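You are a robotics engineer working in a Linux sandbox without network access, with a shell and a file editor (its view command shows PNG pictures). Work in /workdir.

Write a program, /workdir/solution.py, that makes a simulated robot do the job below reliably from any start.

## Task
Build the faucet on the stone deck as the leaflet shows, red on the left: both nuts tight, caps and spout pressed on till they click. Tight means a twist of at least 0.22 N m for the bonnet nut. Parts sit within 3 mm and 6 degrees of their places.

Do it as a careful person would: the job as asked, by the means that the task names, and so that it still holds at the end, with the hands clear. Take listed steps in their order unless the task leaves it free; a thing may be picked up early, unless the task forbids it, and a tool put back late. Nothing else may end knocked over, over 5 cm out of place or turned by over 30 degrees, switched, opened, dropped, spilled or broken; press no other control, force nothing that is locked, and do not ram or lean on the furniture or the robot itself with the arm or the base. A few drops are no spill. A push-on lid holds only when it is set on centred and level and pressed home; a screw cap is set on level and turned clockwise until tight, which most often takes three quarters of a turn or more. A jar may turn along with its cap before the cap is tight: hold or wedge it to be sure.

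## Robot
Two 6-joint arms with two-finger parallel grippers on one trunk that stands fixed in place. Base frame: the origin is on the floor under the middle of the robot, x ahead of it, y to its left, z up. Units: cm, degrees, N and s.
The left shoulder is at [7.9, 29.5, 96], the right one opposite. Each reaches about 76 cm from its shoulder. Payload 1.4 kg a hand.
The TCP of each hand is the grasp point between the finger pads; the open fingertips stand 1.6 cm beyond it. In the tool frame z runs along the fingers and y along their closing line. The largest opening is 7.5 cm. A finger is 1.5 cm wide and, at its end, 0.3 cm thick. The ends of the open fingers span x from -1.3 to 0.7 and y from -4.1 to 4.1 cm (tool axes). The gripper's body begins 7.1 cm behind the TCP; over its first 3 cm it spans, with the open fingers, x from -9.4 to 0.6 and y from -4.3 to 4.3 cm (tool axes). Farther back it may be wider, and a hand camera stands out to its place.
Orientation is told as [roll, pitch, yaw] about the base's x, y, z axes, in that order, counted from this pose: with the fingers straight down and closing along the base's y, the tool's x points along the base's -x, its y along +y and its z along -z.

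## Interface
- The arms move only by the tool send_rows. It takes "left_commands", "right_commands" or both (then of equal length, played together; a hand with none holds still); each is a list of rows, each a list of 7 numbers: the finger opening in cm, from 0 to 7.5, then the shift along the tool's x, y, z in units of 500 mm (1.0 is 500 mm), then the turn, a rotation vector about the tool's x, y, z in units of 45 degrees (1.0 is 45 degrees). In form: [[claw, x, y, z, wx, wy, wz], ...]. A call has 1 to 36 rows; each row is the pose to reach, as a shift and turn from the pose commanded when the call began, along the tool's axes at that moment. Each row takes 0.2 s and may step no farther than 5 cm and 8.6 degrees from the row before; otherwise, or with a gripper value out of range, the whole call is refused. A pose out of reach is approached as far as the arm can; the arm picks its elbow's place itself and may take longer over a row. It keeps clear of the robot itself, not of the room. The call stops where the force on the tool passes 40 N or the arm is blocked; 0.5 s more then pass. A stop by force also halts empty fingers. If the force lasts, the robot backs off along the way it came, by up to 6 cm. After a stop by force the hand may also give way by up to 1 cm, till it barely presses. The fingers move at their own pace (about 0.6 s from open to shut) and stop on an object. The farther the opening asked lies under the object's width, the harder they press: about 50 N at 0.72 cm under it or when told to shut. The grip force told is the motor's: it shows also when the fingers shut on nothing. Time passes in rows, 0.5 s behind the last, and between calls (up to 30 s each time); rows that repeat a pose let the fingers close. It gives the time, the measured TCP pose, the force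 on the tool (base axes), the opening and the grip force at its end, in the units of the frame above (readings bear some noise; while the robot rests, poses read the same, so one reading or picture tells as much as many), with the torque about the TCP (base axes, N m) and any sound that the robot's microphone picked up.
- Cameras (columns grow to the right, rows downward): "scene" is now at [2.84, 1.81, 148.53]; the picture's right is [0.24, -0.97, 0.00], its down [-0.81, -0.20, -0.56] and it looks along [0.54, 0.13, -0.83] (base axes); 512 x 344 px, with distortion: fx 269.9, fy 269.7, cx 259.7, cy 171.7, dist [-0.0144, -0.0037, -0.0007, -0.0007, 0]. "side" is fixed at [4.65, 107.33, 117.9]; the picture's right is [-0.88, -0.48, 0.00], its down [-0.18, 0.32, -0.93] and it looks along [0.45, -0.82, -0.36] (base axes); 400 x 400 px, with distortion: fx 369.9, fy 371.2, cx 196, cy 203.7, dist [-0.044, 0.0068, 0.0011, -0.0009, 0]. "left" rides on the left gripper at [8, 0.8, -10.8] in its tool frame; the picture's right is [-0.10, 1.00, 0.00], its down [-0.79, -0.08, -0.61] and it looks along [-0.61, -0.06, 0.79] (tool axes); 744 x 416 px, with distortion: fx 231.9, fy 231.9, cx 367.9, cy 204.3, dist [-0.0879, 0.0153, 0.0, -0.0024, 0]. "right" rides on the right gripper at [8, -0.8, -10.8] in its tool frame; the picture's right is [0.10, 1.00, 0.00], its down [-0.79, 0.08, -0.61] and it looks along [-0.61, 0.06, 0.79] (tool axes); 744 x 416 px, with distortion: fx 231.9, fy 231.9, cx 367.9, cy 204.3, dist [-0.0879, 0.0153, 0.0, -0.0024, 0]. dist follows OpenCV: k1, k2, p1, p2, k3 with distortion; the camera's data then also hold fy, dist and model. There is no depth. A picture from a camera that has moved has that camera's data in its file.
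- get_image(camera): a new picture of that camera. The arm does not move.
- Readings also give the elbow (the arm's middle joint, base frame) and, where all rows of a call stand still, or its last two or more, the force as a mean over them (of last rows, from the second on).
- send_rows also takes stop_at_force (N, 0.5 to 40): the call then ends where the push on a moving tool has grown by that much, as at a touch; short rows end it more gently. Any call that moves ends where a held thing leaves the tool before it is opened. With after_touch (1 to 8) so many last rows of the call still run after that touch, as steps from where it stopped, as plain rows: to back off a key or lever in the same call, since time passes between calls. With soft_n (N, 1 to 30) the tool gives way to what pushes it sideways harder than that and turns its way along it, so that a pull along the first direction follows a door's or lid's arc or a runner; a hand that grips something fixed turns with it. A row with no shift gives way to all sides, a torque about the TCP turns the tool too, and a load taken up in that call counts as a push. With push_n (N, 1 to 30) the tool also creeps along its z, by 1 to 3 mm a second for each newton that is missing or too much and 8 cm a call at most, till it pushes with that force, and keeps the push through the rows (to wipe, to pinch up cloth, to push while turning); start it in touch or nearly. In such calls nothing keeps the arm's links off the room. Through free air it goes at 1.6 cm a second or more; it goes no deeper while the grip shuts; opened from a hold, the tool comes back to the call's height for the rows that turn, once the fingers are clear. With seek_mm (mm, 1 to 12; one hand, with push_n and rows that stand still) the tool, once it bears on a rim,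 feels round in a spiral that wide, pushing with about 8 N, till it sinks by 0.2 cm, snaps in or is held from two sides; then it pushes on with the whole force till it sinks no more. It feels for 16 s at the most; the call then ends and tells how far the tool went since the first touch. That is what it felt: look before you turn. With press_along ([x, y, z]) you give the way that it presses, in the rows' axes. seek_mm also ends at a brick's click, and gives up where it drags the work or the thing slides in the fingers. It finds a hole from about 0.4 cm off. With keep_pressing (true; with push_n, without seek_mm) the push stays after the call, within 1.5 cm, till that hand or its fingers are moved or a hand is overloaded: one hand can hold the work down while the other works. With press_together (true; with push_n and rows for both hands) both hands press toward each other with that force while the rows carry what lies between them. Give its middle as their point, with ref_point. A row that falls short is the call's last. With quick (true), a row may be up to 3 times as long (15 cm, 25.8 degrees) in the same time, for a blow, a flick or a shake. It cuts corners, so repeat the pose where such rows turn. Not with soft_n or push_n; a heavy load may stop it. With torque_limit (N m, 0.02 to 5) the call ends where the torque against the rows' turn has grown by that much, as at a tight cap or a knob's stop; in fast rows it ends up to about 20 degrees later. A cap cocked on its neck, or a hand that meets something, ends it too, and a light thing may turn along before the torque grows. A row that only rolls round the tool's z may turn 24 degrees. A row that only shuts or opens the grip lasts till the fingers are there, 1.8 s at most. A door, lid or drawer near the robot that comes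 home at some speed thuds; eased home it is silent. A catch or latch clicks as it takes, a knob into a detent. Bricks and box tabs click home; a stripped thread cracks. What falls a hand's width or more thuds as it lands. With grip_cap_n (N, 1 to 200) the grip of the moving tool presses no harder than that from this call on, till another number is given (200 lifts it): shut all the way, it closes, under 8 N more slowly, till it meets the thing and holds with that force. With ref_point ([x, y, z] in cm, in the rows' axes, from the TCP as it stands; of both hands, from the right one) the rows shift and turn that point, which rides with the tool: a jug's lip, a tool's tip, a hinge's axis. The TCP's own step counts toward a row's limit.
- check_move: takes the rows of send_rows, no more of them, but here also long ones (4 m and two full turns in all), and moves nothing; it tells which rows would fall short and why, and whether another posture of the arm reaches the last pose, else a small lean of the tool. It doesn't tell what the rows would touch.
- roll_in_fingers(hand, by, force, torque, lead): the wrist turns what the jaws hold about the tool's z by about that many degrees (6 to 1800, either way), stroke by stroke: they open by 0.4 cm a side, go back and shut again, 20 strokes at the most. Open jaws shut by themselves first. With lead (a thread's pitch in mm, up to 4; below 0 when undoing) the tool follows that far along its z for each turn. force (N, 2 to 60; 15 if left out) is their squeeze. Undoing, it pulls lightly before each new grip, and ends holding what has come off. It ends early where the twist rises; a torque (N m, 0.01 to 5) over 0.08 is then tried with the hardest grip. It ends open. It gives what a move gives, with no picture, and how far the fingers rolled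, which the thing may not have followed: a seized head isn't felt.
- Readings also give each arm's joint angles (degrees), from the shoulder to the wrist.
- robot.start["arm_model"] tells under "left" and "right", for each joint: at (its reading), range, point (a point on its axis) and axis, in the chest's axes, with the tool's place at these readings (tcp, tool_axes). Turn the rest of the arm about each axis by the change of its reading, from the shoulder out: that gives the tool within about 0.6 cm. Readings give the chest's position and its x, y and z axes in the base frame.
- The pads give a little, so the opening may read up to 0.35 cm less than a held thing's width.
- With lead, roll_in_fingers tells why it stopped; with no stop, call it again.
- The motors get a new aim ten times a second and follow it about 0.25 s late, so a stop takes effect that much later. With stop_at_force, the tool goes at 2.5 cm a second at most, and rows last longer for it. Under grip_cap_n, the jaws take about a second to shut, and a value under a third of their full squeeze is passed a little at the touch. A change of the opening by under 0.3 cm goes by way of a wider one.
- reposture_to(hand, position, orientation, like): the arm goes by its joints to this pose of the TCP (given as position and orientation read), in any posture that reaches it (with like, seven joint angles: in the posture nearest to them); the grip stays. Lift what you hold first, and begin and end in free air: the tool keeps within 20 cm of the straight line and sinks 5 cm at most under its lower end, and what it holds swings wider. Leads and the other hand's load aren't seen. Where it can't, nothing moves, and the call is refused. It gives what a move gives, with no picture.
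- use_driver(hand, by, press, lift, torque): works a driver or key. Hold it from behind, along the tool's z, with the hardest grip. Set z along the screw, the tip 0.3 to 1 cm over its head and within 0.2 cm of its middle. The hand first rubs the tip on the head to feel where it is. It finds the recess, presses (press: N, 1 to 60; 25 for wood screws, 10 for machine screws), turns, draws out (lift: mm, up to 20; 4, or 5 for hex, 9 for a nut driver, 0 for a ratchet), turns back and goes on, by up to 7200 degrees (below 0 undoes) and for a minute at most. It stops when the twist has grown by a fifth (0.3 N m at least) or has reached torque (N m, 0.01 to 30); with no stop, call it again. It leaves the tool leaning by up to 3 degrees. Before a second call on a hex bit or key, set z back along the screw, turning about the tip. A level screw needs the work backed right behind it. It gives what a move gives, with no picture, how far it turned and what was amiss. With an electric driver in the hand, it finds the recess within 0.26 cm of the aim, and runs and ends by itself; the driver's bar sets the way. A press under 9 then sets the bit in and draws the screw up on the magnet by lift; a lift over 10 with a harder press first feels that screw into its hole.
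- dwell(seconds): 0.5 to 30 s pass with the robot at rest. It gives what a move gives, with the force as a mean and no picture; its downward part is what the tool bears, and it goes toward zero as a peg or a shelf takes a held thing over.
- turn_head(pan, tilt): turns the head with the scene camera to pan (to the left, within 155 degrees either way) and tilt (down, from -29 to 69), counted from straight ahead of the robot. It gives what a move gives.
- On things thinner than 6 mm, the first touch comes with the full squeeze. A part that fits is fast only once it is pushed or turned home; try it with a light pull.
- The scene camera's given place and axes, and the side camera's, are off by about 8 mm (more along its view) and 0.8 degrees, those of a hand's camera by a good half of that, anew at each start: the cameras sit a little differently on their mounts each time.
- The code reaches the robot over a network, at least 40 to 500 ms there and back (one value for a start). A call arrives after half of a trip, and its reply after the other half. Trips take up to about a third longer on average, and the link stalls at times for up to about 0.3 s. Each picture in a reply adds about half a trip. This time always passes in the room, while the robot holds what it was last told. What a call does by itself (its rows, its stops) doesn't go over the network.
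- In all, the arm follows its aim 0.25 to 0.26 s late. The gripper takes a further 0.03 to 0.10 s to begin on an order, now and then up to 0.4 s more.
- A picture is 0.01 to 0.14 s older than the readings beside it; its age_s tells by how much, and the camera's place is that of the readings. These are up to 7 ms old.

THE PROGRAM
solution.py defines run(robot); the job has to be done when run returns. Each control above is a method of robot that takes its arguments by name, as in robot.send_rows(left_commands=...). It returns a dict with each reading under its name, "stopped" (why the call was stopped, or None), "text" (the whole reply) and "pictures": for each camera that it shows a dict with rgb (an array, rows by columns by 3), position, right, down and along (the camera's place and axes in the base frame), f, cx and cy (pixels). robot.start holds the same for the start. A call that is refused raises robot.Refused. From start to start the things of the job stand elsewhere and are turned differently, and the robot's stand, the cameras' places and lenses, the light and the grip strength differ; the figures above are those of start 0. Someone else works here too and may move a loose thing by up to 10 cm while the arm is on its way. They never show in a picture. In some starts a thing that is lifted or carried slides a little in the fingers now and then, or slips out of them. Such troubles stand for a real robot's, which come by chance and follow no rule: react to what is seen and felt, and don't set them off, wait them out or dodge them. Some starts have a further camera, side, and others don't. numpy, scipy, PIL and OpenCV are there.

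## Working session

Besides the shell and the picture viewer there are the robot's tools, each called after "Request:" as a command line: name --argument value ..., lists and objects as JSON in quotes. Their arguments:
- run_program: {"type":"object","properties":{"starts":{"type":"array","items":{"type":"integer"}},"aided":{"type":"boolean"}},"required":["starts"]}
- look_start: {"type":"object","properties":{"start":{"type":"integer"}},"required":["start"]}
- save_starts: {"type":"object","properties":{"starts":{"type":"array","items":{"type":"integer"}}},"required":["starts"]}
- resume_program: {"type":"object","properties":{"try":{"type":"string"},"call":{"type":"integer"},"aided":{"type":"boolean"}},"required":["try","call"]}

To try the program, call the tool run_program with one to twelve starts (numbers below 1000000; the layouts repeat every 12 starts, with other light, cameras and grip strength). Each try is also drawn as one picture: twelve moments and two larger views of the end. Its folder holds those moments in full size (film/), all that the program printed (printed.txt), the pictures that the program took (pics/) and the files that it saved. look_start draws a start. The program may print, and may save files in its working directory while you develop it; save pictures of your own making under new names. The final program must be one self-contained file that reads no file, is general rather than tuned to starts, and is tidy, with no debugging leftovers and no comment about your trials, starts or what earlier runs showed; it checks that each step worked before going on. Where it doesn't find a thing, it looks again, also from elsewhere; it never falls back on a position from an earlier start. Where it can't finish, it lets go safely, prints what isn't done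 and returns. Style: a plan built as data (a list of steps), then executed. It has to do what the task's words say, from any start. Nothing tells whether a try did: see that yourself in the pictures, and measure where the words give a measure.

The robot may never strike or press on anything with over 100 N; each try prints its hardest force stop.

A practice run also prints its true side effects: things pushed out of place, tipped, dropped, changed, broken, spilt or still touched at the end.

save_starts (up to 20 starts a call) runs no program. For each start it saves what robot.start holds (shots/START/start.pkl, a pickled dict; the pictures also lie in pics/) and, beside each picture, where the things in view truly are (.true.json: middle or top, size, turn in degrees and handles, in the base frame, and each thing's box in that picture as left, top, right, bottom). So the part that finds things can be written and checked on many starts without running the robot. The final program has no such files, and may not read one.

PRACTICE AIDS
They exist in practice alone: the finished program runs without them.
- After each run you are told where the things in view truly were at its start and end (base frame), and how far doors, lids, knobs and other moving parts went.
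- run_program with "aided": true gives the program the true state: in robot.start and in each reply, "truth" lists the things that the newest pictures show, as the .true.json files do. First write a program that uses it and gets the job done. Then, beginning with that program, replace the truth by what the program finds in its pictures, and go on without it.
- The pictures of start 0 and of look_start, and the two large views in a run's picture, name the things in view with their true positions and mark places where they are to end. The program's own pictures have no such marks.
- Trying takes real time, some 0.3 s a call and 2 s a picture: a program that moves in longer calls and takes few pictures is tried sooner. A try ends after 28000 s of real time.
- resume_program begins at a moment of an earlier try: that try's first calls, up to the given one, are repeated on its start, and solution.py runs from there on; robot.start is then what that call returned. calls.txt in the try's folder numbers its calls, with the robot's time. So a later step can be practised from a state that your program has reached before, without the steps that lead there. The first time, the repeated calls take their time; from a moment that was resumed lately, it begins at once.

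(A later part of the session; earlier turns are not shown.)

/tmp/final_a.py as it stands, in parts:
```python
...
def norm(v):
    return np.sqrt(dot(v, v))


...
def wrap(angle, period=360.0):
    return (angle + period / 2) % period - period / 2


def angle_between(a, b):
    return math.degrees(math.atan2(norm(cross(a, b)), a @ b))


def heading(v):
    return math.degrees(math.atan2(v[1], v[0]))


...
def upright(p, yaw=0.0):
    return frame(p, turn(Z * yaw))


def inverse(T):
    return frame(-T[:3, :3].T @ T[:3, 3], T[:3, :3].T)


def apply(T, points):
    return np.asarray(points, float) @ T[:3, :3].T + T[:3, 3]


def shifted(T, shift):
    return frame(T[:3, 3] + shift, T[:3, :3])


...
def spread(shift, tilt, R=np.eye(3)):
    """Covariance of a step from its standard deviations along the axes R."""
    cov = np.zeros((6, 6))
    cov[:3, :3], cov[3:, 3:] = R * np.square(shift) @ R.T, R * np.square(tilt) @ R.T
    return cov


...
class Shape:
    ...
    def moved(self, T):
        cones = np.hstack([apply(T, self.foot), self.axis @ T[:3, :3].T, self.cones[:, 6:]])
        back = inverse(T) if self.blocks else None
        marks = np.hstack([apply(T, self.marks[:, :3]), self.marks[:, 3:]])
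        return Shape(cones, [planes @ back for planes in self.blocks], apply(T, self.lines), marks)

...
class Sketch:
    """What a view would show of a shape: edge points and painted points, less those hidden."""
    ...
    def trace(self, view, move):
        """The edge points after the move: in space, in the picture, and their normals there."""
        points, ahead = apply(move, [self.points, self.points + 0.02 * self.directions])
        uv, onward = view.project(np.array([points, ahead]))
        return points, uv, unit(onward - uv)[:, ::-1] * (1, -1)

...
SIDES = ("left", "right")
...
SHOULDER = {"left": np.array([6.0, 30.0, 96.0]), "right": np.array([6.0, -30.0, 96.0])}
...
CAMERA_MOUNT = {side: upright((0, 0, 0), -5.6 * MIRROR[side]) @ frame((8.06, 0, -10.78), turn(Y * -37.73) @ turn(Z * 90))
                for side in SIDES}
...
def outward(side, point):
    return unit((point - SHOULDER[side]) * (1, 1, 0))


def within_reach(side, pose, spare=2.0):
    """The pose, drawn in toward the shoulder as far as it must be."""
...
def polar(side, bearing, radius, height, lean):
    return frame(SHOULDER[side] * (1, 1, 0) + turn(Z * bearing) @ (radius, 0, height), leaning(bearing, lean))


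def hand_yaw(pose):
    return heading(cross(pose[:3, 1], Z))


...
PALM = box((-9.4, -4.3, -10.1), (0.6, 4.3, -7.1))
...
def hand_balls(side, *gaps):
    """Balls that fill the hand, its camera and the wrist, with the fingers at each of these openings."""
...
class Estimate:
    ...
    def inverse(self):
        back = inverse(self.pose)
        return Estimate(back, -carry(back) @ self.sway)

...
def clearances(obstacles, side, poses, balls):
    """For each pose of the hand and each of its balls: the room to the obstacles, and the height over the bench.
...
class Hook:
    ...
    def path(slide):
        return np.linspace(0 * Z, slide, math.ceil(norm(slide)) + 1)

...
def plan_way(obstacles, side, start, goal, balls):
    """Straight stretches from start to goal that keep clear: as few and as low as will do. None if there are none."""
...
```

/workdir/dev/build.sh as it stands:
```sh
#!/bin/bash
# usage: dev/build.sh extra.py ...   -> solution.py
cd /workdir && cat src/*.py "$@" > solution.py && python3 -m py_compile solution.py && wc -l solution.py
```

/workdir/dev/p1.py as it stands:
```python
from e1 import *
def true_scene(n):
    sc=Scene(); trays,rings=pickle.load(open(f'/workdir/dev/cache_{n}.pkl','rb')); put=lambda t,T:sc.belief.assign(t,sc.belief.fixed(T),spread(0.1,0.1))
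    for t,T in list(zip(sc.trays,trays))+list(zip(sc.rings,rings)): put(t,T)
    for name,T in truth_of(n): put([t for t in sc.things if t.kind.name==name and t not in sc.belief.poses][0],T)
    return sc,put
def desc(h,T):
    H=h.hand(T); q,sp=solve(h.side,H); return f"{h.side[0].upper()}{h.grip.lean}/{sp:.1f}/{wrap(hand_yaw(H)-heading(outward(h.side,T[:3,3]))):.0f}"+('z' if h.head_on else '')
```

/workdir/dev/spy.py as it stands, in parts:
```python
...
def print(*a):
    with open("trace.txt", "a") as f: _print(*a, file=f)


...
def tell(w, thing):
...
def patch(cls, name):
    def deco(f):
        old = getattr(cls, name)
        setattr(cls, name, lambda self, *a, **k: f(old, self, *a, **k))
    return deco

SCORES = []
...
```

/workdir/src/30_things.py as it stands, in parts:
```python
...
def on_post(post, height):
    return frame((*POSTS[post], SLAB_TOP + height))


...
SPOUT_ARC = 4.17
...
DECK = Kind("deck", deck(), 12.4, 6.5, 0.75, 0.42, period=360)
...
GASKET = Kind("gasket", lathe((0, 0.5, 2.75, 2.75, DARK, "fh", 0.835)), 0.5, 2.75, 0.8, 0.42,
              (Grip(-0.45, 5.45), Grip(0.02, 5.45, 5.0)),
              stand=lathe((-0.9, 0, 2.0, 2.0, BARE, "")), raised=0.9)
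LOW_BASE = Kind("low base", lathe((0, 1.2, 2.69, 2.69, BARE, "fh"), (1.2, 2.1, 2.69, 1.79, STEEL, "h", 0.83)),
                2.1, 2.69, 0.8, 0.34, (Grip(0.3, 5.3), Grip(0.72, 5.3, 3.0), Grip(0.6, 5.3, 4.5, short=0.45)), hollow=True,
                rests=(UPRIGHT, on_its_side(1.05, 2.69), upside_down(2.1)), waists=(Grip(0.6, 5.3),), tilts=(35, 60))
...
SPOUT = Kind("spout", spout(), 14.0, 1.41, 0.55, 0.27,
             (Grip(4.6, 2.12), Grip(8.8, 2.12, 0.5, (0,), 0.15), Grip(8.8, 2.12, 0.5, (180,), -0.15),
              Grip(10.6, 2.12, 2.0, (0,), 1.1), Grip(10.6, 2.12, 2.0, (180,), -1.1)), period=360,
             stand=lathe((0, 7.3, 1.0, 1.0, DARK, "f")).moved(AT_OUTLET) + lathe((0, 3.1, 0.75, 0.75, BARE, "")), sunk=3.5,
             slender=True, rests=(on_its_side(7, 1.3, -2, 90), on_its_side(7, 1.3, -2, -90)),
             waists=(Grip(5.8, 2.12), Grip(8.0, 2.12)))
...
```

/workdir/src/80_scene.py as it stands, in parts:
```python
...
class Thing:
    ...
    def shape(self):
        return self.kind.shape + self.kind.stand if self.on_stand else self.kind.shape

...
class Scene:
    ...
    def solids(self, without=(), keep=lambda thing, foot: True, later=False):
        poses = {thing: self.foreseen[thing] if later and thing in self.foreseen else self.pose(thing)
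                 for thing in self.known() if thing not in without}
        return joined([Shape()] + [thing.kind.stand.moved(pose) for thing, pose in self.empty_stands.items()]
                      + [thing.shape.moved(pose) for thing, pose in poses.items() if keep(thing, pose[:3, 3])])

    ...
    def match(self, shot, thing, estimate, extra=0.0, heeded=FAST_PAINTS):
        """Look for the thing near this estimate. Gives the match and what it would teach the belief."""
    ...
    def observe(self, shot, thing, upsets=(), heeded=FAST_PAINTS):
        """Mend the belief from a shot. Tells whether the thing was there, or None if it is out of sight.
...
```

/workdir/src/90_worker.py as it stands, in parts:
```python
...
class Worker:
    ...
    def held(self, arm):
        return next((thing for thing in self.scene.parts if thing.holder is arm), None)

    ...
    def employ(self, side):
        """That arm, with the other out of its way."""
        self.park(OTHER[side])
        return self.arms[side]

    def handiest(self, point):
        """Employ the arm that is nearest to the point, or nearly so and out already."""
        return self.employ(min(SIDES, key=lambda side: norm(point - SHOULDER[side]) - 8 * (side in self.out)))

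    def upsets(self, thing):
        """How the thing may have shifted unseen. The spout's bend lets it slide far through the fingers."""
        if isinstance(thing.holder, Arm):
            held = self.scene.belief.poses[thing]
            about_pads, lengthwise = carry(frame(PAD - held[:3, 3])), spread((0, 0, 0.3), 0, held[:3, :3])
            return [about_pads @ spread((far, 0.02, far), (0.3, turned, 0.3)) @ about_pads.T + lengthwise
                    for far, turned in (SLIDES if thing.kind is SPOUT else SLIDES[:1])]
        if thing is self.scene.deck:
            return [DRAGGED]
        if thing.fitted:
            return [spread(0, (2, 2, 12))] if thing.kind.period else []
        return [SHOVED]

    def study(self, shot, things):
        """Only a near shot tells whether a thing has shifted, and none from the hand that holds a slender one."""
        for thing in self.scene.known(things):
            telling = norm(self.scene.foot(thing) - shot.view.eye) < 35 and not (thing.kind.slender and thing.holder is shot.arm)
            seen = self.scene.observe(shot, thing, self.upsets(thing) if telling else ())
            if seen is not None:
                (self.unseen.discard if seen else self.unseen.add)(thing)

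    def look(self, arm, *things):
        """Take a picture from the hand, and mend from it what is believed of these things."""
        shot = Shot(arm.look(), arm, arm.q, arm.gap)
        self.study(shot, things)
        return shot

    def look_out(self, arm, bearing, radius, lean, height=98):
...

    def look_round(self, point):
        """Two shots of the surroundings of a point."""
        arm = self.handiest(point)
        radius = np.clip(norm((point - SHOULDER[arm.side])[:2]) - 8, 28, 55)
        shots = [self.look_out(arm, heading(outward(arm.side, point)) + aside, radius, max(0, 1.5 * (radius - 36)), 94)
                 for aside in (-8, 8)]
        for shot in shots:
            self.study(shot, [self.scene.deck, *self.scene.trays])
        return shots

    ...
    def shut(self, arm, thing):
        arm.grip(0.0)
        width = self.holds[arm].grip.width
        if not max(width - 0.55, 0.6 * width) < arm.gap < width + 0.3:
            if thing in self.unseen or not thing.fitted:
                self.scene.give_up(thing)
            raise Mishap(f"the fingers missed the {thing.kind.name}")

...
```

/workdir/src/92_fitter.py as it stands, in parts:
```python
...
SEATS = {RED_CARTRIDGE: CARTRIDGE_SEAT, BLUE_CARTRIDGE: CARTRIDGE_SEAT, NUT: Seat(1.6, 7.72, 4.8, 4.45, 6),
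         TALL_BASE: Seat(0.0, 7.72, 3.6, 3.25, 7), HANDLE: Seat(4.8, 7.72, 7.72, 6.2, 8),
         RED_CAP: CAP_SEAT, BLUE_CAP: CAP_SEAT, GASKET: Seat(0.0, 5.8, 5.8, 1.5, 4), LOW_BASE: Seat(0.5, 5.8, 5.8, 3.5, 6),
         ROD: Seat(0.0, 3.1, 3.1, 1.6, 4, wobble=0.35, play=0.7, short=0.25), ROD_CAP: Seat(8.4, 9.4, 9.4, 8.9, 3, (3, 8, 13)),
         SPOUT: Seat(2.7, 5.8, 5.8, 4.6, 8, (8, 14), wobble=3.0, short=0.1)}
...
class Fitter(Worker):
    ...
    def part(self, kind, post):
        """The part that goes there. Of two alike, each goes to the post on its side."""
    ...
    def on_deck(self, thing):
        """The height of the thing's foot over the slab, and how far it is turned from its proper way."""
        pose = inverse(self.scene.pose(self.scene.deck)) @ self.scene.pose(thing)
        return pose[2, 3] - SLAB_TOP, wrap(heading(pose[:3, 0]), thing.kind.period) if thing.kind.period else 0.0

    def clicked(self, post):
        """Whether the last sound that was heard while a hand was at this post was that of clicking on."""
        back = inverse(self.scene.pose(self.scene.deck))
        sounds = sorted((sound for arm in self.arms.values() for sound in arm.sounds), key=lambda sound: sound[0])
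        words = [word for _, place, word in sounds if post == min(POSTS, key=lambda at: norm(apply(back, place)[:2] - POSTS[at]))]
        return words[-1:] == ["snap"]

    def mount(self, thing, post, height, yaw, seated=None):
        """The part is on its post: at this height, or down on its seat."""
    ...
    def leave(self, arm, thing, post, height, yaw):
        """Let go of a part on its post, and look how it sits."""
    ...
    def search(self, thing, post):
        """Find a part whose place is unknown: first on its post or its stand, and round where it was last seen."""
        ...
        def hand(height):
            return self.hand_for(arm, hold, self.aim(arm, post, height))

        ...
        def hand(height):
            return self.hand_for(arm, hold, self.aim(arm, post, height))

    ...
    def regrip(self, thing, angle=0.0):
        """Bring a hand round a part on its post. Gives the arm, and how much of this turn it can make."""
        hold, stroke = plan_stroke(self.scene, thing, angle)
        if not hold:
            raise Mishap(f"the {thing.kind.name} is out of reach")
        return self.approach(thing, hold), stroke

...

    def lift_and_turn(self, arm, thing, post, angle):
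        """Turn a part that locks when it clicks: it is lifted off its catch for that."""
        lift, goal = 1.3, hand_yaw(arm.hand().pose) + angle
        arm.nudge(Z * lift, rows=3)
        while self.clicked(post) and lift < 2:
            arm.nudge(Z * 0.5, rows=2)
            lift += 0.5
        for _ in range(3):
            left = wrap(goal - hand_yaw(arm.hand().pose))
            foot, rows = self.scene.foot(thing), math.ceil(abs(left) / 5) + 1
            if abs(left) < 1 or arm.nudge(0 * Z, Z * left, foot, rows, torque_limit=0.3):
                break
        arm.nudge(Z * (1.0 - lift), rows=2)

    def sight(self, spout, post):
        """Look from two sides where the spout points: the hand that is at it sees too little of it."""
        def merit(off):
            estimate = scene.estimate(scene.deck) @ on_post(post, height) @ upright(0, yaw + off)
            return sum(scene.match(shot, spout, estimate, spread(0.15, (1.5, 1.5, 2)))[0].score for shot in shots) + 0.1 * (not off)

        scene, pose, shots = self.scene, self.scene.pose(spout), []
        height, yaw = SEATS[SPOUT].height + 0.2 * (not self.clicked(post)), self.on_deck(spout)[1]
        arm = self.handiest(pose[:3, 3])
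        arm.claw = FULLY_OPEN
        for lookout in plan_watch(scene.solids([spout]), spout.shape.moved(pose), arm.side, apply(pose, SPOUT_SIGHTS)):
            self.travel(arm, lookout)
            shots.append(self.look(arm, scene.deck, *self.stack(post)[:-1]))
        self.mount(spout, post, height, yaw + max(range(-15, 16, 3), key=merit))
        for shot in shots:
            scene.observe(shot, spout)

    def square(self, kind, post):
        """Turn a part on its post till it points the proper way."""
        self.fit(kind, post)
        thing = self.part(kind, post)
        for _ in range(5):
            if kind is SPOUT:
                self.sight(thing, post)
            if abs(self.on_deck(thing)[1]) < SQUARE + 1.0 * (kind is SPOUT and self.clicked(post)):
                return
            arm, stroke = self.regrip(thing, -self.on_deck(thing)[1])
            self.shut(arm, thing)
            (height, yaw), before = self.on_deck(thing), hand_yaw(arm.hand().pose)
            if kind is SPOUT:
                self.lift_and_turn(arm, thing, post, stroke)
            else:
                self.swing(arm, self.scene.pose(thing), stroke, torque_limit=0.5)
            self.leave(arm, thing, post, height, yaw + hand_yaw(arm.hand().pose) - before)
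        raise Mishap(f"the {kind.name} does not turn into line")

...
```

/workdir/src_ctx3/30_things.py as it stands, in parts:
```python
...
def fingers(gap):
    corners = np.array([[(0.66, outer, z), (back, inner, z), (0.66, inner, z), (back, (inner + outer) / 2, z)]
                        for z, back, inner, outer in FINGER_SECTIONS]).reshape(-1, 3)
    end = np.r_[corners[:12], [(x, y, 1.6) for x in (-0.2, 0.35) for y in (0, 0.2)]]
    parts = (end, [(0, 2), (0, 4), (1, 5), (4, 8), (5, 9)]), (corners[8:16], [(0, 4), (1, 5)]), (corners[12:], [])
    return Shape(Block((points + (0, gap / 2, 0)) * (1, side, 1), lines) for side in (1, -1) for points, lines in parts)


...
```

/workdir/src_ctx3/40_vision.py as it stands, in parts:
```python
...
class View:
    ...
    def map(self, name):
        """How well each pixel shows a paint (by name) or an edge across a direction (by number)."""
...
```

```bash
cd /workdir; cp /tmp/src_032/30_things.py src/30_things.py; cat > /tmp/ed5.py <<'EOF'
def sub(path, old, new):
    s = open(path).read(); assert s.count(old) == 1, (path, old, s.count(old)); open(path, 'w').write(s.replace(old, new))
s = open('src/92_fitter.py').read()
old = s[s.index('    def sight(self, spout, post):'):s.index('    def square(self, kind, post):')]
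sub('src/92_fitter.py', old, '''    def sight(self, spout, post):
        """Look from above where the spout points: the hand that is at it sees too little of it."""
        def merit(off):
            estimate = scene.estimate(scene.deck) @ on_post(post, height) @ upright(0, yaw + off)
            return sum(scene.match(shot, spout, estimate, spread(0.15, (1.5, 1.5, 2)))[0].score for shot in shots) + 0.1 * (not off)

        scene = self.scene
        height, yaw = SEATS[SPOUT].height + 0.2 * (not self.clicked(post)), self.on_deck(spout)[1]
        shots = self.look_round(apply(scene.pose(spout), -X * SPOUT_ARC), 0, 104)
        self.mount(spout, post, height, yaw + max(range(-15, 16, 3), key=merit))
        for shot in shots:
            scene.observe(shot, spout)

''')
s = open('src/90_worker.py').read()
sub('src/90_worker.py', s[s.index('    def handiest(self'):s.index('    def upsets(self')], '')
s = open('src/90_worker.py').read()
sub('src/90_worker.py', s[s.index('    def look_round(self'):s.index('        for shot in shots:\n            self.study(shot, [self.scene.deck, *self.scene.trays])')],
'''    def look_round(self, point, short=8, height=94):
        """Two shots of the surroundings of a point, with the hand this far short of it."""
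        side = min(SIDES, key=lambda side: norm(point - SHOULDER[side]) - 8 * (side in self.out))
        arm, radius = self.employ(side), np.clip(norm((point - SHOULDER[side])[:2]) - short, 28, 55)
        shots = [self.look_out(arm, heading(outward(side, point)) + aside, radius, max(0, 1.5 * (radius - 36)), height)
                 for aside in (-8, 8)]
''')
EOF
python3 /tmp/ed5.py; diff /tmp/src_032/90_worker.py src/90_worker.py | tail -22; cd dev; cat > f15.py <<'EOF'
from lk import *
import re
from multiprocessing import Pool
short, height = map(float, sys.argv[1:3])
def job(run):
    tr = open(f'/workdir/runs/{run}/trace.txt').read()
    m = re.search(r"STEP \d+ inspect call (\d+)", tr)
    if not m: return run, ''
    ns = [n for n in sorted(int(os.path.basename(f)[:4]) for f in glob.glob(f'/workdir/runs/{run}/looks/*.pkl')) if n <= int(m.group(1))]
    d = look(run, ns[-1]); w = d['worker']; scene = w.scene; sp = next(t for t in w.scene.parts if t.kind is SPOUT)
    if not sp.fitted: return run, ''
    pose = scene.pose(sp); out = []; point = apply(pose, -X * SPOUT_ARC); v = d['shot'].view
    for side in SIDES:
        radius = np.clip(norm((point - SHOULDER[side])[:2]) - short, 28, 55); start = w.arms[side].hand().pose
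        s = side[0] + '*' * (side == d['side']) + f" R {radius:.0f}"
        for aside in (-8, 8):
            L = [within_reach(side, polar(side, heading(outward(side, point)) + aside, radius, height + rise, max(0, 1.5 * (radius - 36)))) for rise in (0, 3, 6, 9)]
            room = clearances(scene.solids(), side, L, hand_balls(side, 7.5))[0].min(1); P = L[np.minimum(room, 3).argmax()]
            v.pose = P @ CAMERA_MOUNT[side]; blind = (fingers(7.5) + PALM).moved(P)
            eye = apply(inverse(pose), v.eye) - (-4, 0, 10)
            way = plan_way(scene.solids(), side, start, P, hand_balls(side, 7.5)); start = P
            s += f" [z {P[2, 3]:.0f} r {norm(eye):.0f} el {90 - angle_between(eye, Z):.0f} sh {Sketch(v, SPOUT.shape.moved(pose), blind).share:.2f} dk {Sketch(v, DECK.shape.moved(scene.pose(scene.deck)), blind).share:.2f} w{way and len(way)}]"
        out.append(s)
    return run, ' | '.join(out)
runs = sorted(os.path.basename(r) for r in glob.glob('/workdir/runs/0[23]*') if glob.glob(r + '/looks') and os.path.basename(r)[:3] in ('028', '030'))
with Pool(2) as p:
    for run, out in p.map(job, runs):
        if out: print(run[-2:], out)
EOF
python3 f15.py 0 104
```

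```text
>             return [spread(0, (2, 2, 12))] if thing.kind.period else []
>         return [SHOVED]
105c108
<             seen = self.scene.observe(shot, thing, self.upset(thing) if telling else None)
---
>             seen = self.scene.observe(shot, thing, self.upsets(thing) if telling else ())
124,125c127,128
<     def look_round(self, point):
<         """Two shots of the surroundings of a point."""
---
>     def look_round(self, point, short=8, height=94):
>         """Two shots of the surroundings of a point, with the hand this far short of it."""
127,128c130,131
<         arm, radius = self.employ(side), np.clip(norm((point - SHOULDER[side])[:2]) - 8, 28, 55)
<         shots = [self.look_out(arm, heading(outward(side, point)) + aside, radius, max(0, 1.5 * (radius - 36)), 94)
---
>         arm, radius = self.employ(side), np.clip(norm((point - SHOULDER[side])[:2]) - short, 28, 55)
>         shots = [self.look_out(arm, heading(outward(side, point)) + aside, radius, max(0, 1.5 * (radius - 36)), height)
175c178
<             scene.belief.blur(deck, self.upset(deck))
---
>             scene.belief.blur(deck, DRAGGED)
48 l* R 45 [z 104 r 25 el 50 sh 0.97 dk 1.00 w2] [z 104 r 26 el 49 sh 0.97 dk 1.00 w1] | r R 55 [z 104 r 43 el 22 sh 0.78 dk 0.99 w1] [z 104 r 42 el 23 sh 0.75 dk 0.99 w1]
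49 l* R 52 [z 104 r 26 el 42 sh 1.00 dk 0.96 w1] [z 104 r 26 el 42 sh 1.00 dk 1.00 w1] | r R 55 [z 104 r 37 el 26 sh 0.89 dk 1.00 w1] [z 104 r 36 el 26 sh 0.78 dk 1.00 w1]
50 l* R 45 [z 104 r 25 el 50 sh 0.96 dk 1.00 w1] [z 104 r 26 el 49 sh 0.98 dk 1.00 w1] | r R 55 [z 104 r 33 el 30 sh 0.95 dk 1.00 w1] [z 104 r 32 el 30 sh 0.95 dk 0.97 w1]
52 l* R 46 [z 104 r 25 el 49 sh 1.00 dk 0.99 w1] [z 104 r 25 el 48 sh 0.99 dk 1.00 w1] | r R 55 [z 104 r 35 el 28 sh 0.91 dk 1.00 w1] [z 104 r 35 el 28 sh 0.87 dk 1.00 w1]
53 l* R 48 [z 104 r 25 el 47 sh 1.00 dk 0.67 w1] [z 104 r 26 el 46 sh 1.00 dk 0.64 w1] | r R 55 [z 104 r 44 el 22 sh 1.00 dk 1.00 w1] [z 104 r 44 el 22 sh 0.66 dk 1.00 w1]
54 l* R 47 [z 104 r 25 el 48 sh 1.00 dk 0.96 w1] [z 104 r 25 el 47 sh 1.00 dk 1.00 w1] | r R 55 [z 104 r 28 el 36 sh 0.99 dk 0.95 w1] [z 104 r 28 el 36 sh 1.00 dk 0.90 w1]
55 l R 47 [z 104 r 25 el 46 sh 1.00 dk 0.98 w2] [z 104 r 25 el 45 sh 0.97 dk 1.00 w1] | r* R 55 [z 104 r 31 el 30 sh 0.94 dk 1.00 w1] [z 104 r 31 el 30 sh 0.95 dk 0.94 w1]
56 l* R 46 [z 104 r 25 el 50 sh 1.00 dk 0.98 w1] [z 104 r 25 el 49 sh 0.99 dk 1.00 w1] | r R 55 [z 104 r 29 el 35 sh 0.98 dk 0.95 w1] [z 104 r 28 el 35 sh 1.00 dk 0.91 w1]
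57 l* R 55 [z 104 r 30 el 33 sh 0.96 dk 0.99 w3] [z 104 r 30 el 33 sh 0.98 dk 1.00 w1] | r R 55 [z 104 r 33 el 29 sh 0.93 dk 1.00 w1] [z 104 r 33 el 30 sh 0.94 dk 1.00 w1]
58 l* R 44 [z 104 r 26 el 49 sh 0.96 dk 1.00 w1] [z 104 r 26 el 48 sh 0.97 dk 1.00 w1] | r R 55 [z 104 r 32 el 31 sh 0.96 dk 1.00 w1] [z 104 r 31 el 31 sh 0.96 dk 0.97 w1]
59 l* R 47 [z 104 r 25 el 48 sh 1.00 dk 1.00 w1] [z 104 r 25 el 48 sh 0.98 dk 1.00 w1] | r R 55 [z 104 r 34 el 28 sh 0.93 dk 1.00 w1] [z 104 r 34 el 28 sh 0.92 dk 0.99 w1]
```

```bash
cd /workdir; cat > /tmp/extra33.py <<'EOF'

ONLY = lambda start, index, step: index == 0 or step[0] == "inspect" or step[1:2] in ((GASKET,), (LOW_BASE,), (SPOUT,))
START = int(os.getcwd().split("start")[-1]) if "start" in os.getcwd() else 0
STATE = dict(squares=0, slid=False)

@patch(Fitter, "sight")
def _(old, self, spout, post):
    before = self.on_deck(spout)[1]; old(self, spout, post)
    print(f"  SIGHT[{self.robot.calls}] clicked {self.clicked(post)} {before:.1f} -> {self.on_deck(spout)[1]:.1f} scores", [round(s[1], 2) for s in SCORES[-2:]], tell(self, spout))

@patch(Fitter, "lift_and_turn")
def _(old, self, arm, thing, post, angle):
    before, n = arm.hand().pose, self.robot.calls; old(self, arm, thing, post, angle)
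    print(f"    TURNED {wrap(hand_yaw(arm.hand().pose) - hand_yaw(before)):.1f} of {angle:.1f} in {self.robot.calls - n} calls, rise {(arm.hand().pose - before)[2, 3]:.1f} F {arm.force} clicked {self.clicked(post)}")

@patch(Fitter, "square")
def _(old, self, kind, post):
    STATE["squares"] += 1; thing = self.part(kind, post)
    if STATE["squares"] == 2 and START % 2:
        self.scene.belief.poses[thing] = self.scene.belief.poses[thing] @ upright(0, -self.on_deck(thing)[1]); print("  PLANTED: belief set to 0")
    old(self, kind, post)
    if STATE["squares"] == 1 and START % 2:
        off = 8 if START % 4 == 1 else -8; print("  PLANTED: turn", off)
        arm, stroke = self.regrip(thing, off); self.shut(arm, thing)
        (height, yaw), before = self.on_deck(thing), hand_yaw(arm.hand().pose)
        self.lift_and_turn(arm, thing, post, stroke)
        self.leave(arm, thing, post, height, yaw + hand_yaw(arm.hand().pose) - before)

@patch(Fitter, "slip_on")
def _(old, self, arm, hold, post):
    if START % 3 == 0 and not STATE["slid"]:
        STATE["slid"] = True; a = START * 1.3; thing = self.held(arm)
        self.scene.belief.poses[thing] = shifted(self.scene.belief.poses[thing], 1.4 * np.array([np.cos(a), 0, np.sin(a)])); print("  PLANTED: slide", np.cos(a), np.sin(a))
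    return old(self, arm, hold, post)
EOF
dev/build.sh && (cd dev; timeout 200 python3 m1.py 1 | tail -5); dev/build.sh dev/spy.py /tmp/extra33.py
```

```text
2446 solution.py
square spout shank: 'NoneType' object has no attribute 'arm'
square spout shank: 'NoneType' object has no attribute 'arm'
square spout shank: 'NoneType' object has no attribute 'arm'
FAILED square
1 1 calls 544 pics 142 t 1209 cpu 42 minspare 1.26 tb drag r61/90/0.4 [-2. -5.]; wrc relay(8); spout 10.6 R78/6.2/-10; watch l 29@-20/7 25@-75/18
2697 solution.py
```

Request:
run_program --starts '[60,61,62,63,64,65,66,67,69,71]' --aided true

```text
start 60: the program ran to its end; ended at 298 s after 148 calls; force stops 0; side effects: none; picture: runs/033_start60/film.png
truly, at the start (base frame, cm): faucet deck middle [57.0, 27.3, 80.2], turned -91.0 degrees; red cartridge middle [39.1, 35.2, 77.9], turned -78.0 degrees; tall handle base middle [34.8, 20.5, 76.3], turned -80.0 degrees; cross handle middle [35.1, 43.1, 75.3], turned -15.0 degrees; blue cartridge middle [51.3, -7.4, 78.3], turned 149.0 degrees; tall handle base middle [44.5, 20.8, 76.3], turned -56.0 degrees; cross handle middle [40.8, 3.6, 75.5], turned -77.0 degrees; spout gasket middle [60.0, 63.5, 75.5], turned -90.0 degrees; low spout base middle [50.0, 62.6, 75.4], turned -67.0 degrees; lift rod middle [45.5, -12.5, 79.1], turned -90.0 degrees; bonnet nut middle [52.5, 49.9, 75.3], turned 167.0 degrees; red index cap middle [40.4, 67.5, 75.1], turned -108.0 degrees; bonnet nut middle [53.5, 0.0, 75.3], turned -90.0 degrees; blue index cap middle [37.9, -15.4, 75.1], turned 168.0 degrees; gooseneck spout middle [57.3, -12.0, 81.4], turned -90.0 degrees; white rod cap middle [49.6, -22.3, 75.1], turned 43.0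 degrees
truly, at the end (base frame, cm): faucet deck middle [56.9, 27.3, 80.2], turned -91.0 degrees; red cartridge middle [39.1, 35.2, 77.9], turned -78.0 degrees; tall handle base middle [34.8, 20.5, 76.3], turned -80.0 degrees; cross handle middle [35.1, 43.1, 75.3], turned -15.0 degrees; blue cartridge middle [50.8, -7.0, 78.3], turned 149.0 degrees; tall handle base middle [44.5, 20.8, 76.3], turned -56.0 degrees; cross handle middle [40.2, 3.9, 75.5], turned -76.0 degrees; spout gasket middle [56.0, 27.3, 80.8], turned -126.0 degrees; low spout base middle [56.0, 27.3, 82.1], turned -106.0 degrees; lift rod middle [45.0, -12.2, 79.1], turned -90.0 degrees; bonnet nut middle [52.5, 49.9, 75.3], turned 167.0 degrees; red index cap middle [40.4, 67.5, 75.1], turned -108.0 degrees; bonnet nut middle [52.9, 0.4, 75.3], turned -90.0 degrees; blue index cap middle [37.4, -15.1, 75.1], turned 169.0 degrees; gooseneck spout middle [51.5, 26.7, 91.0], turned -85.0 degrees; white rod cap middle [49.6, -22.3, 75.1], turned 43.0 degrees
END [49] calls 148 t 297.6 cpu 98

start 61: the program ran to its end; ended at 311 s after 112 calls; force stops 0; side effects: none; picture: runs/033_start61/film.png
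truly, at the start (base frame, cm): faucet deck middle [61.8, 14.6, 80.2], turned -91.0 degrees; red cartridge middle [49.0, 19.3, 77.9], turned -17.0 degrees; tall handle base middle [45.8, 32.9, 76.3], turned -19.0 degrees; cross handle middle [49.2, 44.5, 75.5], turned -125.0 degrees; blue cartridge middle [47.7, 3.7, 77.9], turned -67.0 degrees; tall handle base middle [76.0, -6.3, 76.3], turned 151.0 degrees; cross handle middle [41.4, 19.1, 75.1], turned -104.0 degrees; spout gasket middle [63.6, 56.0, 75.5], turned -91.0 degrees; low spout base middle [41.6, 59.6, 75.4], turned 157.0 degrees; lift rod middle [50.5, -22.5, 79.1], turned -90.0 degrees; bonnet nut middle [56.9, 44.6, 75.3], turned -91.0 degrees; red index cap middle [54.3, 60.1, 75.1], turned 142.0 degrees; bonnet nut middle [52.6, -12.7, 75.3], turned -31.0 degrees; blue index cap middle [44.6, -21.9, 75.1], turned 35.0 degrees; gooseneck spout middle [62.3, -22.0, 81.4], turned -90.0 degrees; white rod cap middle [43.5, -37.3, 75.1], turned -94.0 degrees
truly, at the end (base frame, cm): faucet deck middle [61.8, 14.6, 80.2], turned -91.0 degrees; red cartridge middle [49.0, 19.3, 77.9], turned -17.0 degrees; tall handle base middle [45.8, 32.9, 76.3], turned -19.0 degrees; cross handle middle [49.2, 44.5, 75.5], turned -125.0 degrees; blue cartridge middle [47.7, 3.7, 77.9], turned -67.0 degrees; tall handle base middle [76.0, -6.3, 76.3], turned 151.0 degrees; cross handle middle [41.4, 19.1, 75.1], turned -104.0 degrees; spout gasket middle [60.9, 14.6, 80.9], turned -126.0 degrees; low spout base middle [60.9, 14.5, 82.1], turned 93.0 degrees; lift rod middle [50.5, -22.5, 79.1], turned -90.0 degrees; bonnet nut middle [56.9, 44.6, 75.3], turned -91.0 degrees; red index cap middle [54.3, 60.1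, 75.1], turned 142.0 degrees; bonnet nut middle [52.6, -12.7, 75.3], turned -31.0 degrees; blue index cap middle [44.6, -21.9, 75.1], turned 35.0 degrees; gooseneck spout middle [62.3, -22.0, 81.4], turned -90.0 degrees; white rod cap middle [43.5, -37.3, 75.1], turned -94.0 degrees
END [48] calls 112 t 311.3 cpu 158

start 62: the program ran to its end; ended at 368 s after 183 calls; force stops 0; side effects: none; picture: runs/033_start62/film.png
truly, at the start (base frame, cm): faucet deck middle [55.0, 16.0, 80.2], turned -90.0 degrees; red cartridge middle [64.7, 32.2, 77.9], turned 164.0 degrees; tall handle base middle [41.6, 47.8, 76.7], turned 19.0 degrees; cross handle middle [41.5, 33.6, 75.1], turned -163.0 degrees; blue cartridge middle [44.5, 15.2, 77.9], turned -170.0 degrees; tall handle base middle [46.3, -10.0, 76.7], turned -90.0 degrees; cross handle middle [36.1, -8.5, 75.5], turned -56.0 degrees; spout gasket middle [59.2, 57.0, 75.5], turned -90.0 degrees; low spout base middle [47.2, 60.2, 75.4], turned 38.0 degrees; lift rod middle [45.5, -22.5, 79.1], turned -90.0 degrees; bonnet nut middle [54.1, 46.2, 75.3], turned 8.0 degrees; red index cap middle [40.8, 59.1, 75.1], turned 105.0 degrees; bonnet nut middle [46.4, -16.6, 75.3], turned -34.0 degrees; blue index cap middle [31.3, -18.3, 74.8], turned 2.0 degrees; gooseneck spout middle [57.3, -22.0, 81.4], turned -90.0 degrees; white rod cap middle [35.2, -23.7, 75.5], turned -110.0 degrees
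truly, at the end (base frame, cm): faucet deck middle [55.0, 16.0, 80.2], turned -90.0 degrees; red cartridge middle [64.7, 32.2, 77.9], turned 164.0 degrees; tall handle base middle [41.6, 47.8, 76.7], turned 19.0 degrees; cross handle middle [41.5, 33.6, 75.1], turned -163.0 degrees; blue cartridge middle [44.5, 15.2, 77.9], turned -170.0 degrees; tall handle base middle [46.3, -10.1, 76.7], turned -90.0 degrees; cross handle middle [36.1, -8.5, 75.5], turned -56.0 degrees; spout gasket middle [54.1, 16.0, 80.8], turned -138.0 degrees; low spout base middle [54.1, 15.9, 82.1], turned -13.0 degrees; lift rod middle [45.5, -22.6, 79.1], turned -90.0 degrees; bonnet nut middle [54.1, 46.2, 75.3], turned 8.0 degrees; red index cap middle [40.8, 59.1, 75.1], turned 105.0 degrees; bonnet nut middle [46.4, -16.7, 75.3], turned -34.0 degrees; blue index cap middle [31.3, -18.3, 74.8], turned 2.0 degrees; gooseneck spout middle [49.9, 16.0, 90.3], turned -90.0 degrees; white rod cap middle [35.2, -23.8, 75.5], turned -110.0 degrees
END [] calls 183 t 367.5 cpu 113

start 63: the program ran to its end; ended at 320 s after 113 calls; force stops 0; side effects: none; picture: runs/033_start63/film.png
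truly, at the start (base frame, cm): faucet deck middle [55.0, 26.0, 80.2], turned -90.0 degrees; red cartridge middle [66.1, 25.4, 77.9], turned 153.0 degrees; tall handle base middle [40.5, 29.5, 76.3], turned 157.0 degrees; cross handle middle [38.4, 59.4, 75.5], turned 149.0 degrees; blue cartridge middle [59.8, -23.1, 77.9], turned 97.0 degrees; tall handle base middle [37.3, 11.4, 76.3], turned 6.0 degrees; cross handle middle [40.8, -26.4, 75.1], turned 37.0 degrees; spout gasket middle [60.0, 63.5, 75.5], turned -90.0 degrees; low spout base middle [43.7, 72.9, 75.1], turned -53.0 degrees; lift rod middle [45.5, -12.5, 79.1], turned -90.0 degrees; bonnet nut middle [49.1, 55.9, 75.3], turned -131.0 degrees; red index cap middle [35.4, 68.4, 75.1], turned 150.0 degrees; bonnet nut middle [56.9, -4.1, 75.3], turned 95.0 degrees; blue index cap middle [46.7, -8.0, 75.1], turned 152.0 degrees; gooseneck spout middle [57.3, -12.0, 81.4], turned -90.0 degrees; white rod cap middle [35.1, -11.5, 75.5], turned -132.0 degrees
truly, at the end (base frame, cm): faucet deck middle [55.0, 26.0, 80.2], turned -90.0 degrees; red cartridge middle [66.1, 25.4, 77.9], turned 153.0 degrees; tall handle base middle [40.5, 29.5, 76.3], turned 157.0 degrees; cross handle middle [38.4, 59.4, 75.5], turned 149.0 degrees; blue cartridge middle [59.8, -23.1, 77.9], turned 97.0 degrees; tall handle base middle [37.3, 11.4, 76.3], turned 6.0 degrees; cross handle middle [40.8, -26.4, 75.1], turned 37.0 degrees; spout gasket middle [54.1, 26.0, 80.9], turned -116.0 degrees; low spout base middle [54.1, 26.0, 82.1], turned -137.0 degrees; lift rod middle [45.5, -12.5, 79.1], turned -90.0 degrees; bonnet nut middle [49.1, 55.9, 75.3], turned -131.0 degrees; red index cap middle [35.4, 68.4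, 75.1], turned 150.0 degrees; bonnet nut middle [56.9, -4.1, 75.3], turned 95.0 degrees; blue index cap middle [46.7, -8.0, 75.1], turned 152.0 degrees; gooseneck spout middle [57.3, -12.0, 81.4], turned -90.0 degrees; white rod cap middle [35.1, -11.5, 75.5], turned -132.0 degrees
END [48] calls 113 t 319.5 cpu 170

start 64: the program ran to its end; ended at 893 s after 601 calls; force stops 0; side effects: none; picture: runs/033_start64/film.png
truly, at the start (base frame, cm): faucet deck middle [56.3, 16.8, 80.2], turned -87.0 degrees; red cartridge middle [70.3, 50.3, 77.9], turned 102.0 degrees; tall handle base middle [42.0, 17.8, 76.3], turned -28.0 degrees; cross handle middle [40.9, 55.2, 75.5], turned 148.0 degrees; blue cartridge middle [70.1, -15.1, 77.9], turned -106.0 degrees; tall handle base middle [32.9, 28.9, 76.3], turned 19.0 degrees; cross handle middle [37.0, 2.3, 75.1], turned -60.0 degrees; spout gasket middle [60.0, 53.5, 75.5], turned -90.0 degrees; low spout base middle [51.9, 56.7, 75.4], turned 141.0 degrees; lift rod middle [45.5, -22.5, 79.1], turned -90.0 degrees; bonnet nut middle [53.1, 46.9, 75.3], turned 126.0 degrees; red index cap middle [40.9, 64.0, 74.8], turned 173.0 degrees; bonnet nut middle [52.2, -16.5, 75.3], turned -135.0 degrees; blue index cap middle [38.5, -18.7, 75.1], turned -90.0 degrees; gooseneck spout middle [57.3, -22.0, 81.4], turned -90.0 degrees; white rod cap middle [34.4, -32.3, 75.1], turned 163.0 degrees
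truly, at the end (base frame, cm): faucet deck middle [56.3, 16.8, 80.2], turned -87.0 degrees; red cartridge middle [70.3, 50.3, 77.9], turned 102.0 degrees; tall handle base middle [42.0, 17.8, 76.3], turned -28.0 degrees; cross handle middle [41.0, 55.2, 75.5], turned 148.0 degrees; blue cartridge middle [70.1, -15.1, 77.9], turned -106.0 degrees; tall handle base middle [32.9, 28.9, 76.3], turned 19.0 degrees; cross handle middle [37.0, 2.3, 75.1], turned -60.0 degrees; spout gasket middle [55.3, 16.7, 80.9], turned -120.0 degrees; low spout base middle [55.3, 16.7, 82.1], turned 59.0 degrees; lift rod middle [45.4, -22.5, 79.1], turned -90.0 degrees; bonnet nut middle [53.2, 46.9, 75.3], turned 126.0 degrees; red index cap middle [40.9, 64.0, 74.8], turned 173.0 degrees; bonnet nut middle [52.1, -16.6, 75.3], turned -135.0 degrees; blue index cap middle [38.4, -18.7, 75.1], turned -90.0 degrees; gooseneck spout middle [57.2, -21.9, 81.4], turned -92.0 degrees; white rod cap middle [34.4, -32.3, 75.1], turned 163.0 degrees
END [48] calls 601 t 893.3 cpu 289

start 65: the program ran to its end; ended at 294 s after 111 calls; force stops 0; side effects: none; picture: runs/033_start65/film.png
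truly, at the start (base frame, cm): faucet deck middle [50.6, 24.7, 80.2], turned 150.0 degrees; red cartridge middle [63.8, 45.8, 78.3], turned 90.0 degrees; tall handle base middle [46.3, 47.0, 76.7], turned -90.0 degrees; cross handle middle [37.9, 60.1, 75.5], turned -6.0 degrees; blue cartridge middle [64.2, 6.6, 77.9], turned 84.0 degrees; tall handle base middle [39.5, -27.9, 76.3], turned -72.0 degrees; cross handle middle [43.6, -0.7, 75.5], turned -9.0 degrees; spout gasket middle [60.0, 58.5, 75.5], turned -90.0 degrees; low spout base middle [48.6, 58.1, 75.4], turned -61.0 degrees; lift rod middle [45.8, -15.9, 79.1], turned -91.0 degrees; bonnet nut middle [54.4, 48.2, 75.3], turned -62.0 degrees; red index cap middle [50.4, 71.9, 74.8], turned 149.0 degrees; bonnet nut middle [56.8, -0.9, 75.3], turned 99.0 degrees; blue index cap middle [42.7, -10.8, 75.1], turned -179.0 degrees; gooseneck spout middle [57.6, -15.6, 81.4], turned -91.0 degrees; white rod cap middle [31.8, -12.4, 75.1], turned 110.0 degrees
truly, at the end (base frame, cm): faucet deck middle [50.6, 24.7, 80.2], turned 150.0 degrees; red cartridge middle [63.8, 45.8, 78.3], turned 90.0 degrees; tall handle base middle [46.3, 47.0, 76.7], turned -90.0 degrees; cross handle middle [37.9, 60.1, 75.5], turned -6.0 degrees; blue cartridge middle [64.2, 6.6, 77.9], turned 84.0 degrees; tall handle base middle [39.5, -27.9, 76.3], turned -72.0 degrees; cross handle middle [43.6, -0.7, 75.5], turned -9.0 degrees; spout gasket middle [51.2, 25.6, 80.9], turned -83.0 degrees; low spout base middle [51.1, 25.6, 82.1], turned -71.0 degrees; lift rod middle [45.8, -15.9, 79.1], turned -91.0 degrees; bonnet nut middle [54.4, 48.2, 75.3], turned -62.0 degrees; red index cap middle [50.4, 71.9, 74.8],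 turned 149.0 degrees; bonnet nut middle [56.8, -0.9, 75.3], turned 99.0 degrees; blue index cap middle [42.7, -10.8, 75.1], turned -179.0 degrees; gooseneck spout middle [57.6, -15.6, 81.4], turned -91.0 degrees; white rod cap middle [31.8, -12.4, 75.1], turned 110.0 degrees
END [48] calls 111 t 293.9 cpu 147

start 66: the program ran to its end; ended at 361 s after 179 calls; force stops 0; side effects: none; picture: runs/033_start66/film.png
truly, at the start (base frame, cm): faucet deck middle [53.8, 8.1, 80.2], turned -92.0 degrees; red cartridge middle [32.0, 48.6, 78.3], turned 73.0 degrees; tall handle base middle [33.1, 17.4, 76.3], turned 135.0 degrees; cross handle middle [58.2, 30.8, 75.6], turned -152.0 degrees; blue cartridge middle [58.0, -24.6, 78.3], turned 41.0 degrees; tall handle base middle [34.3, -19.7, 76.7], turned -10.0 degrees; cross handle middle [33.4, 6.3, 75.1], turned -66.0 degrees; spout gasket middle [55.0, 43.5, 75.5], turned -90.0 degrees; low spout base middle [40.3, 45.6, 75.4], turned 10.0 degrees; lift rod middle [40.9, -32.4, 79.1], turned -91.0 degrees; bonnet nut middle [45.0, 37.0, 75.3], turned 37.0 degrees; red index cap middle [39.1, 55.3, 74.8], turned -152.0 degrees; bonnet nut middle [51.2, -22.3, 75.3], turned -138.0 degrees; blue index cap middle [44.8, -26.2, 75.1], turned 102.0 degrees; gooseneck spout middle [52.8, -32.1, 81.4], turned -91.0 degrees; white rod cap middle [47.8, -41.6, 75.1], turned -178.0 degrees
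truly, at the end (base frame, cm): faucet deck middle [53.8, 8.1, 80.2], turned -92.0 degrees; red cartridge middle [32.0, 48.6, 78.3], turned 73.0 degrees; tall handle base middle [33.1, 17.4, 76.3], turned 135.0 degrees; cross handle middle [58.2, 30.8, 75.6], turned -152.0 degrees; blue cartridge middle [57.6, -24.6, 78.3], turned 41.0 degrees; tall handle base middle [33.9, -19.6, 76.7], turned -10.0 degrees; cross handle middle [33.4, 6.3, 75.1], turned -66.0 degrees; spout gasket middle [52.9, 8.1, 80.8], turned -132.0 degrees; low spout base middle [52.9, 8.1, 82.1], turned -33.0 degrees; lift rod middle [40.5, -32.3, 79.1], turned -91.0 degrees; bonnet nut middle [45.0, 37.0, 75.3], turned 37.0 degrees; red index cap middle [39.1, 55.3, 74.8], turned -152.0 degrees; bonnet nut middle [50.9, -22.3, 75.3], turned -139.0 degrees; blue index cap middle [44.5, -26.2, 75.1], turned 102.0 degrees; gooseneck spout middle [48.7, 8.4, 90.3], turned -93.0 degrees; white rod cap middle [47.8, -41.6, 75.1], turned -178.0 degrees
END [] calls 179 t 360.4 cpu 109

start 67: the program ran to its end; ended at 971 s after 610 calls; force stops 0; side effects: none; picture: runs/033_start67/film.png
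truly, at the start (base frame, cm): faucet deck middle [55.9, 13.1, 80.2], turned -92.0 degrees; red cartridge middle [32.6, 27.2, 77.9], turned 116.0 degrees; tall handle base middle [50.1, 46.5, 76.7], turned -13.0 degrees; cross handle middle [43.0, 15.5, 75.1], turned -176.0 degrees; blue cartridge middle [75.9, -16.2, 77.9], turned 42.0 degrees; tall handle base middle [47.7, -41.2, 76.3], turned 93.0 degrees; cross handle middle [34.4, 20.3, 75.1], turned 0.0 degrees; spout gasket middle [59.5, 50.2, 75.5], turned -88.0 degrees; low spout base middle [37.9, 39.8, 75.4], turned -3.0 degrees; lift rod middle [44.9, -25.9, 79.1], turned -88.0 degrees; bonnet nut middle [50.9, 37.6, 75.3], turned 69.0 degrees; red index cap middle [38.5, 53.7, 75.1], turned 150.0 degrees; bonnet nut middle [52.4, -13.1, 75.3], turned -88.0 degrees; blue index cap middle [48.7, -19.3, 75.1], turned 117.0 degrees; gooseneck spout middle [56.7, -25.0, 81.4], turned -88.0 degrees; white rod cap middle [34.5, -24.9, 75.5], turned 14.0 degrees
truly, at the end (base frame, cm): faucet deck middle [55.9, 13.1, 80.2], turned -92.0 degrees; red cartridge middle [32.6, 27.2, 77.9], turned 116.0 degrees; tall handle base middle [50.1, 46.5, 76.7], turned -13.0 degrees; cross handle middle [43.0, 15.5, 75.1], turned -176.0 degrees; blue cartridge middle [75.9, -16.2, 77.9], turned 42.0 degrees; tall handle base middle [47.7, -41.2, 76.3], turned 93.0 degrees; cross handle middle [34.4, 20.3, 75.1], turned 0.0 degrees; spout gasket middle [55.0, 13.1, 80.9], turned -119.0 degrees; low spout base middle [54.9, 13.1, 82.1], turned -38.0 degrees; lift rod middle [44.8, -26.0, 79.1], turned -88.0 degrees; bonnet nut middle [50.9, 37.6, 75.3], turned 69.0 degrees; red index cap middle [38.5, 53.7, 75.1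], turned 150.0 degrees; bonnet nut middle [52.4, -13.2, 75.3], turned -88.0 degrees; blue index cap middle [48.6, -19.3, 75.1], turned 117.0 degrees; gooseneck spout middle [56.6, -24.9, 81.4], turned -90.0 degrees; white rod cap middle [34.4, -24.9, 75.5], turned 13.0 degrees
END [48] calls 610 t 970.9 cpu 352

start 69: the program ran to its end; ended at 428 s after 268 calls; force stops 0; side effects: none; picture: runs/033_start69/film.png
truly, at the start (base frame, cm): faucet deck middle [66.1, 6.7, 80.2], turned -85.0 degrees; red cartridge middle [51.5, 15.7, 77.9], turned -14.0 degrees; tall handle base middle [48.7, 7.5, 76.3], turned -118.0 degrees; cross handle middle [47.7, 24.5, 75.1], turned -105.0 degrees; blue cartridge middle [45.3, -29.1, 77.9], turned 76.0 degrees; tall handle base middle [53.4, -44.1, 76.3], turned -72.0 degrees; cross handle middle [45.9, -12.7, 75.2], turned 45.0 degrees; spout gasket middle [69.0, 46.4, 75.5], turned -93.0 degrees; low spout base middle [55.0, 32.9, 75.4], turned -1.0 degrees; lift rod middle [58.0, -32.5, 79.1], turned -89.0 degrees; bonnet nut middle [62.6, 31.6, 75.3], turned 179.0 degrees; red index cap middle [53.5, 44.4, 75.1], turned 43.0 degrees; bonnet nut middle [61.2, -22.7, 75.3], turned 168.0 degrees; blue index cap middle [50.9, -28.9, 75.1], turned -89.0 degrees; gooseneck spout middle [69.8, -31.8, 81.4], turned -89.0 degrees; white rod cap middle [45.6, -44.5, 75.1], turned 151.0 degrees
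truly, at the end (base frame, cm): faucet deck middle [66.2, 6.7, 80.2], turned -85.0 degrees; red cartridge middle [51.5, 15.7, 77.9], turned -14.0 degrees; tall handle base middle [48.7, 7.5, 76.3], turned -118.0 degrees; cross handle middle [47.7, 24.5, 75.1], turned -105.0 degrees; blue cartridge middle [45.3, -29.1, 77.9], turned 76.0 degrees; tall handle base middle [53.4, -44.1, 76.3], turned -72.0 degrees; cross handle middle [45.9, -12.7, 75.2], turned 45.0 degrees; spout gasket middle [65.2, 6.6, 80.8], turned -139.0 degrees; low spout base middle [65.2, 6.6, 82.1], turned -89.0 degrees; lift rod middle [57.8, -32.5, 79.1], turned -89.0 degrees; bonnet nut middle [62.6, 31.6, 75.3], turned 178.0 degrees; red index cap middle [53.5, 44.4, 75.1], turned 43.0 degrees; bonnet nut middle [61.1, -22.6, 75.3], turned 168.0 degrees; blue index cap middle [50.8, -28.8, 75.1], turned -89.0 degrees; gooseneck spout middle [61.0, 6.4, 90.3], turned -87.0 degrees; white rod cap middle [45.6, -44.5, 75.1], turned 151.0 degrees
END [] calls 268 t 428.1 cpu 120

start 71: the program ran to its end; ended at 726 s after 294 calls; force stops 0; side effects: none; picture: runs/033_start71/film.png
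truly, at the start (base frame, cm): faucet deck middle [56.9, 15.2, 80.2], turned -93.0 degrees; red cartridge middle [41.9, 19.5, 77.9], turned -143.0 degrees; tall handle base middle [50.1, 50.8, 76.7], turned 142.0 degrees; cross handle middle [40.0, 30.7, 75.1], turned -29.0 degrees; blue cartridge middle [50.3, -33.2, 77.9], turned -138.0 degrees; tall handle base middle [71.2, 13.6, 76.3], turned -104.0 degrees; cross handle middle [43.2, 11.9, 75.1], turned 92.0 degrees; spout gasket middle [65.0, 53.5, 75.5], turned -90.0 degrees; low spout base middle [77.1, 51.8, 75.1], turned -6.0 degrees; lift rod middle [50.5, -22.5, 79.1], turned -90.0 degrees; bonnet nut middle [61.8, 40.6, 75.3], turned 120.0 degrees; red index cap middle [42.6, 43.7, 75.1], turned -37.0 degrees; bonnet nut middle [59.0, -6.6, 75.3], turned 41.0 degrees; blue index cap middle [52.4, -15.6, 75.1], turned -112.0 degrees; gooseneck spout middle [62.3, -22.0, 81.4], turned -90.0 degrees; white rod cap middle [38.0, -21.7, 75.1], turned 36.0 degrees
truly, at the end (base frame, cm): faucet deck middle [56.9, 15.2, 80.2], turned -93.0 degrees; red cartridge middle [41.9, 19.5, 77.9], turned -143.0 degrees; tall handle base middle [52.1, 49.5, 76.7], turned 148.0 degrees; cross handle middle [40.0, 30.6, 75.1], turned -34.0 degrees; blue cartridge middle [50.3, -33.2, 77.9], turned -138.0 degrees; tall handle base middle [71.2, 13.6, 76.3], turned -104.0 degrees; cross handle middle [43.2, 11.9, 75.1], turned 92.0 degrees; spout gasket middle [55.9, 15.3, 80.9], turned -157.0 degrees; low spout base middle [64.9, 46.6, 75.4], turned -180.0 degrees; lift rod middle [50.5, -22.5, 79.1], turned -90.0 degrees; bonnet nut middle [64.2, 40.2, 75.3], turned 129.0 degrees; red index cap middle [45.0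, 41.9, 75.1], turned -33.0 degrees; bonnet nut middle [59.0, -6.6, 75.3], turned 41.0 degrees; blue index cap middle [52.4, -15.6, 75.1], turned -112.0 degrees; gooseneck spout middle [62.3, -22.0, 81.4], turned -90.0 degrees; white rod cap middle [38.0, -21.7, 75.1], turned 36.0 degrees
END [42, 48] calls 294 t 726.0 cpu 241
```

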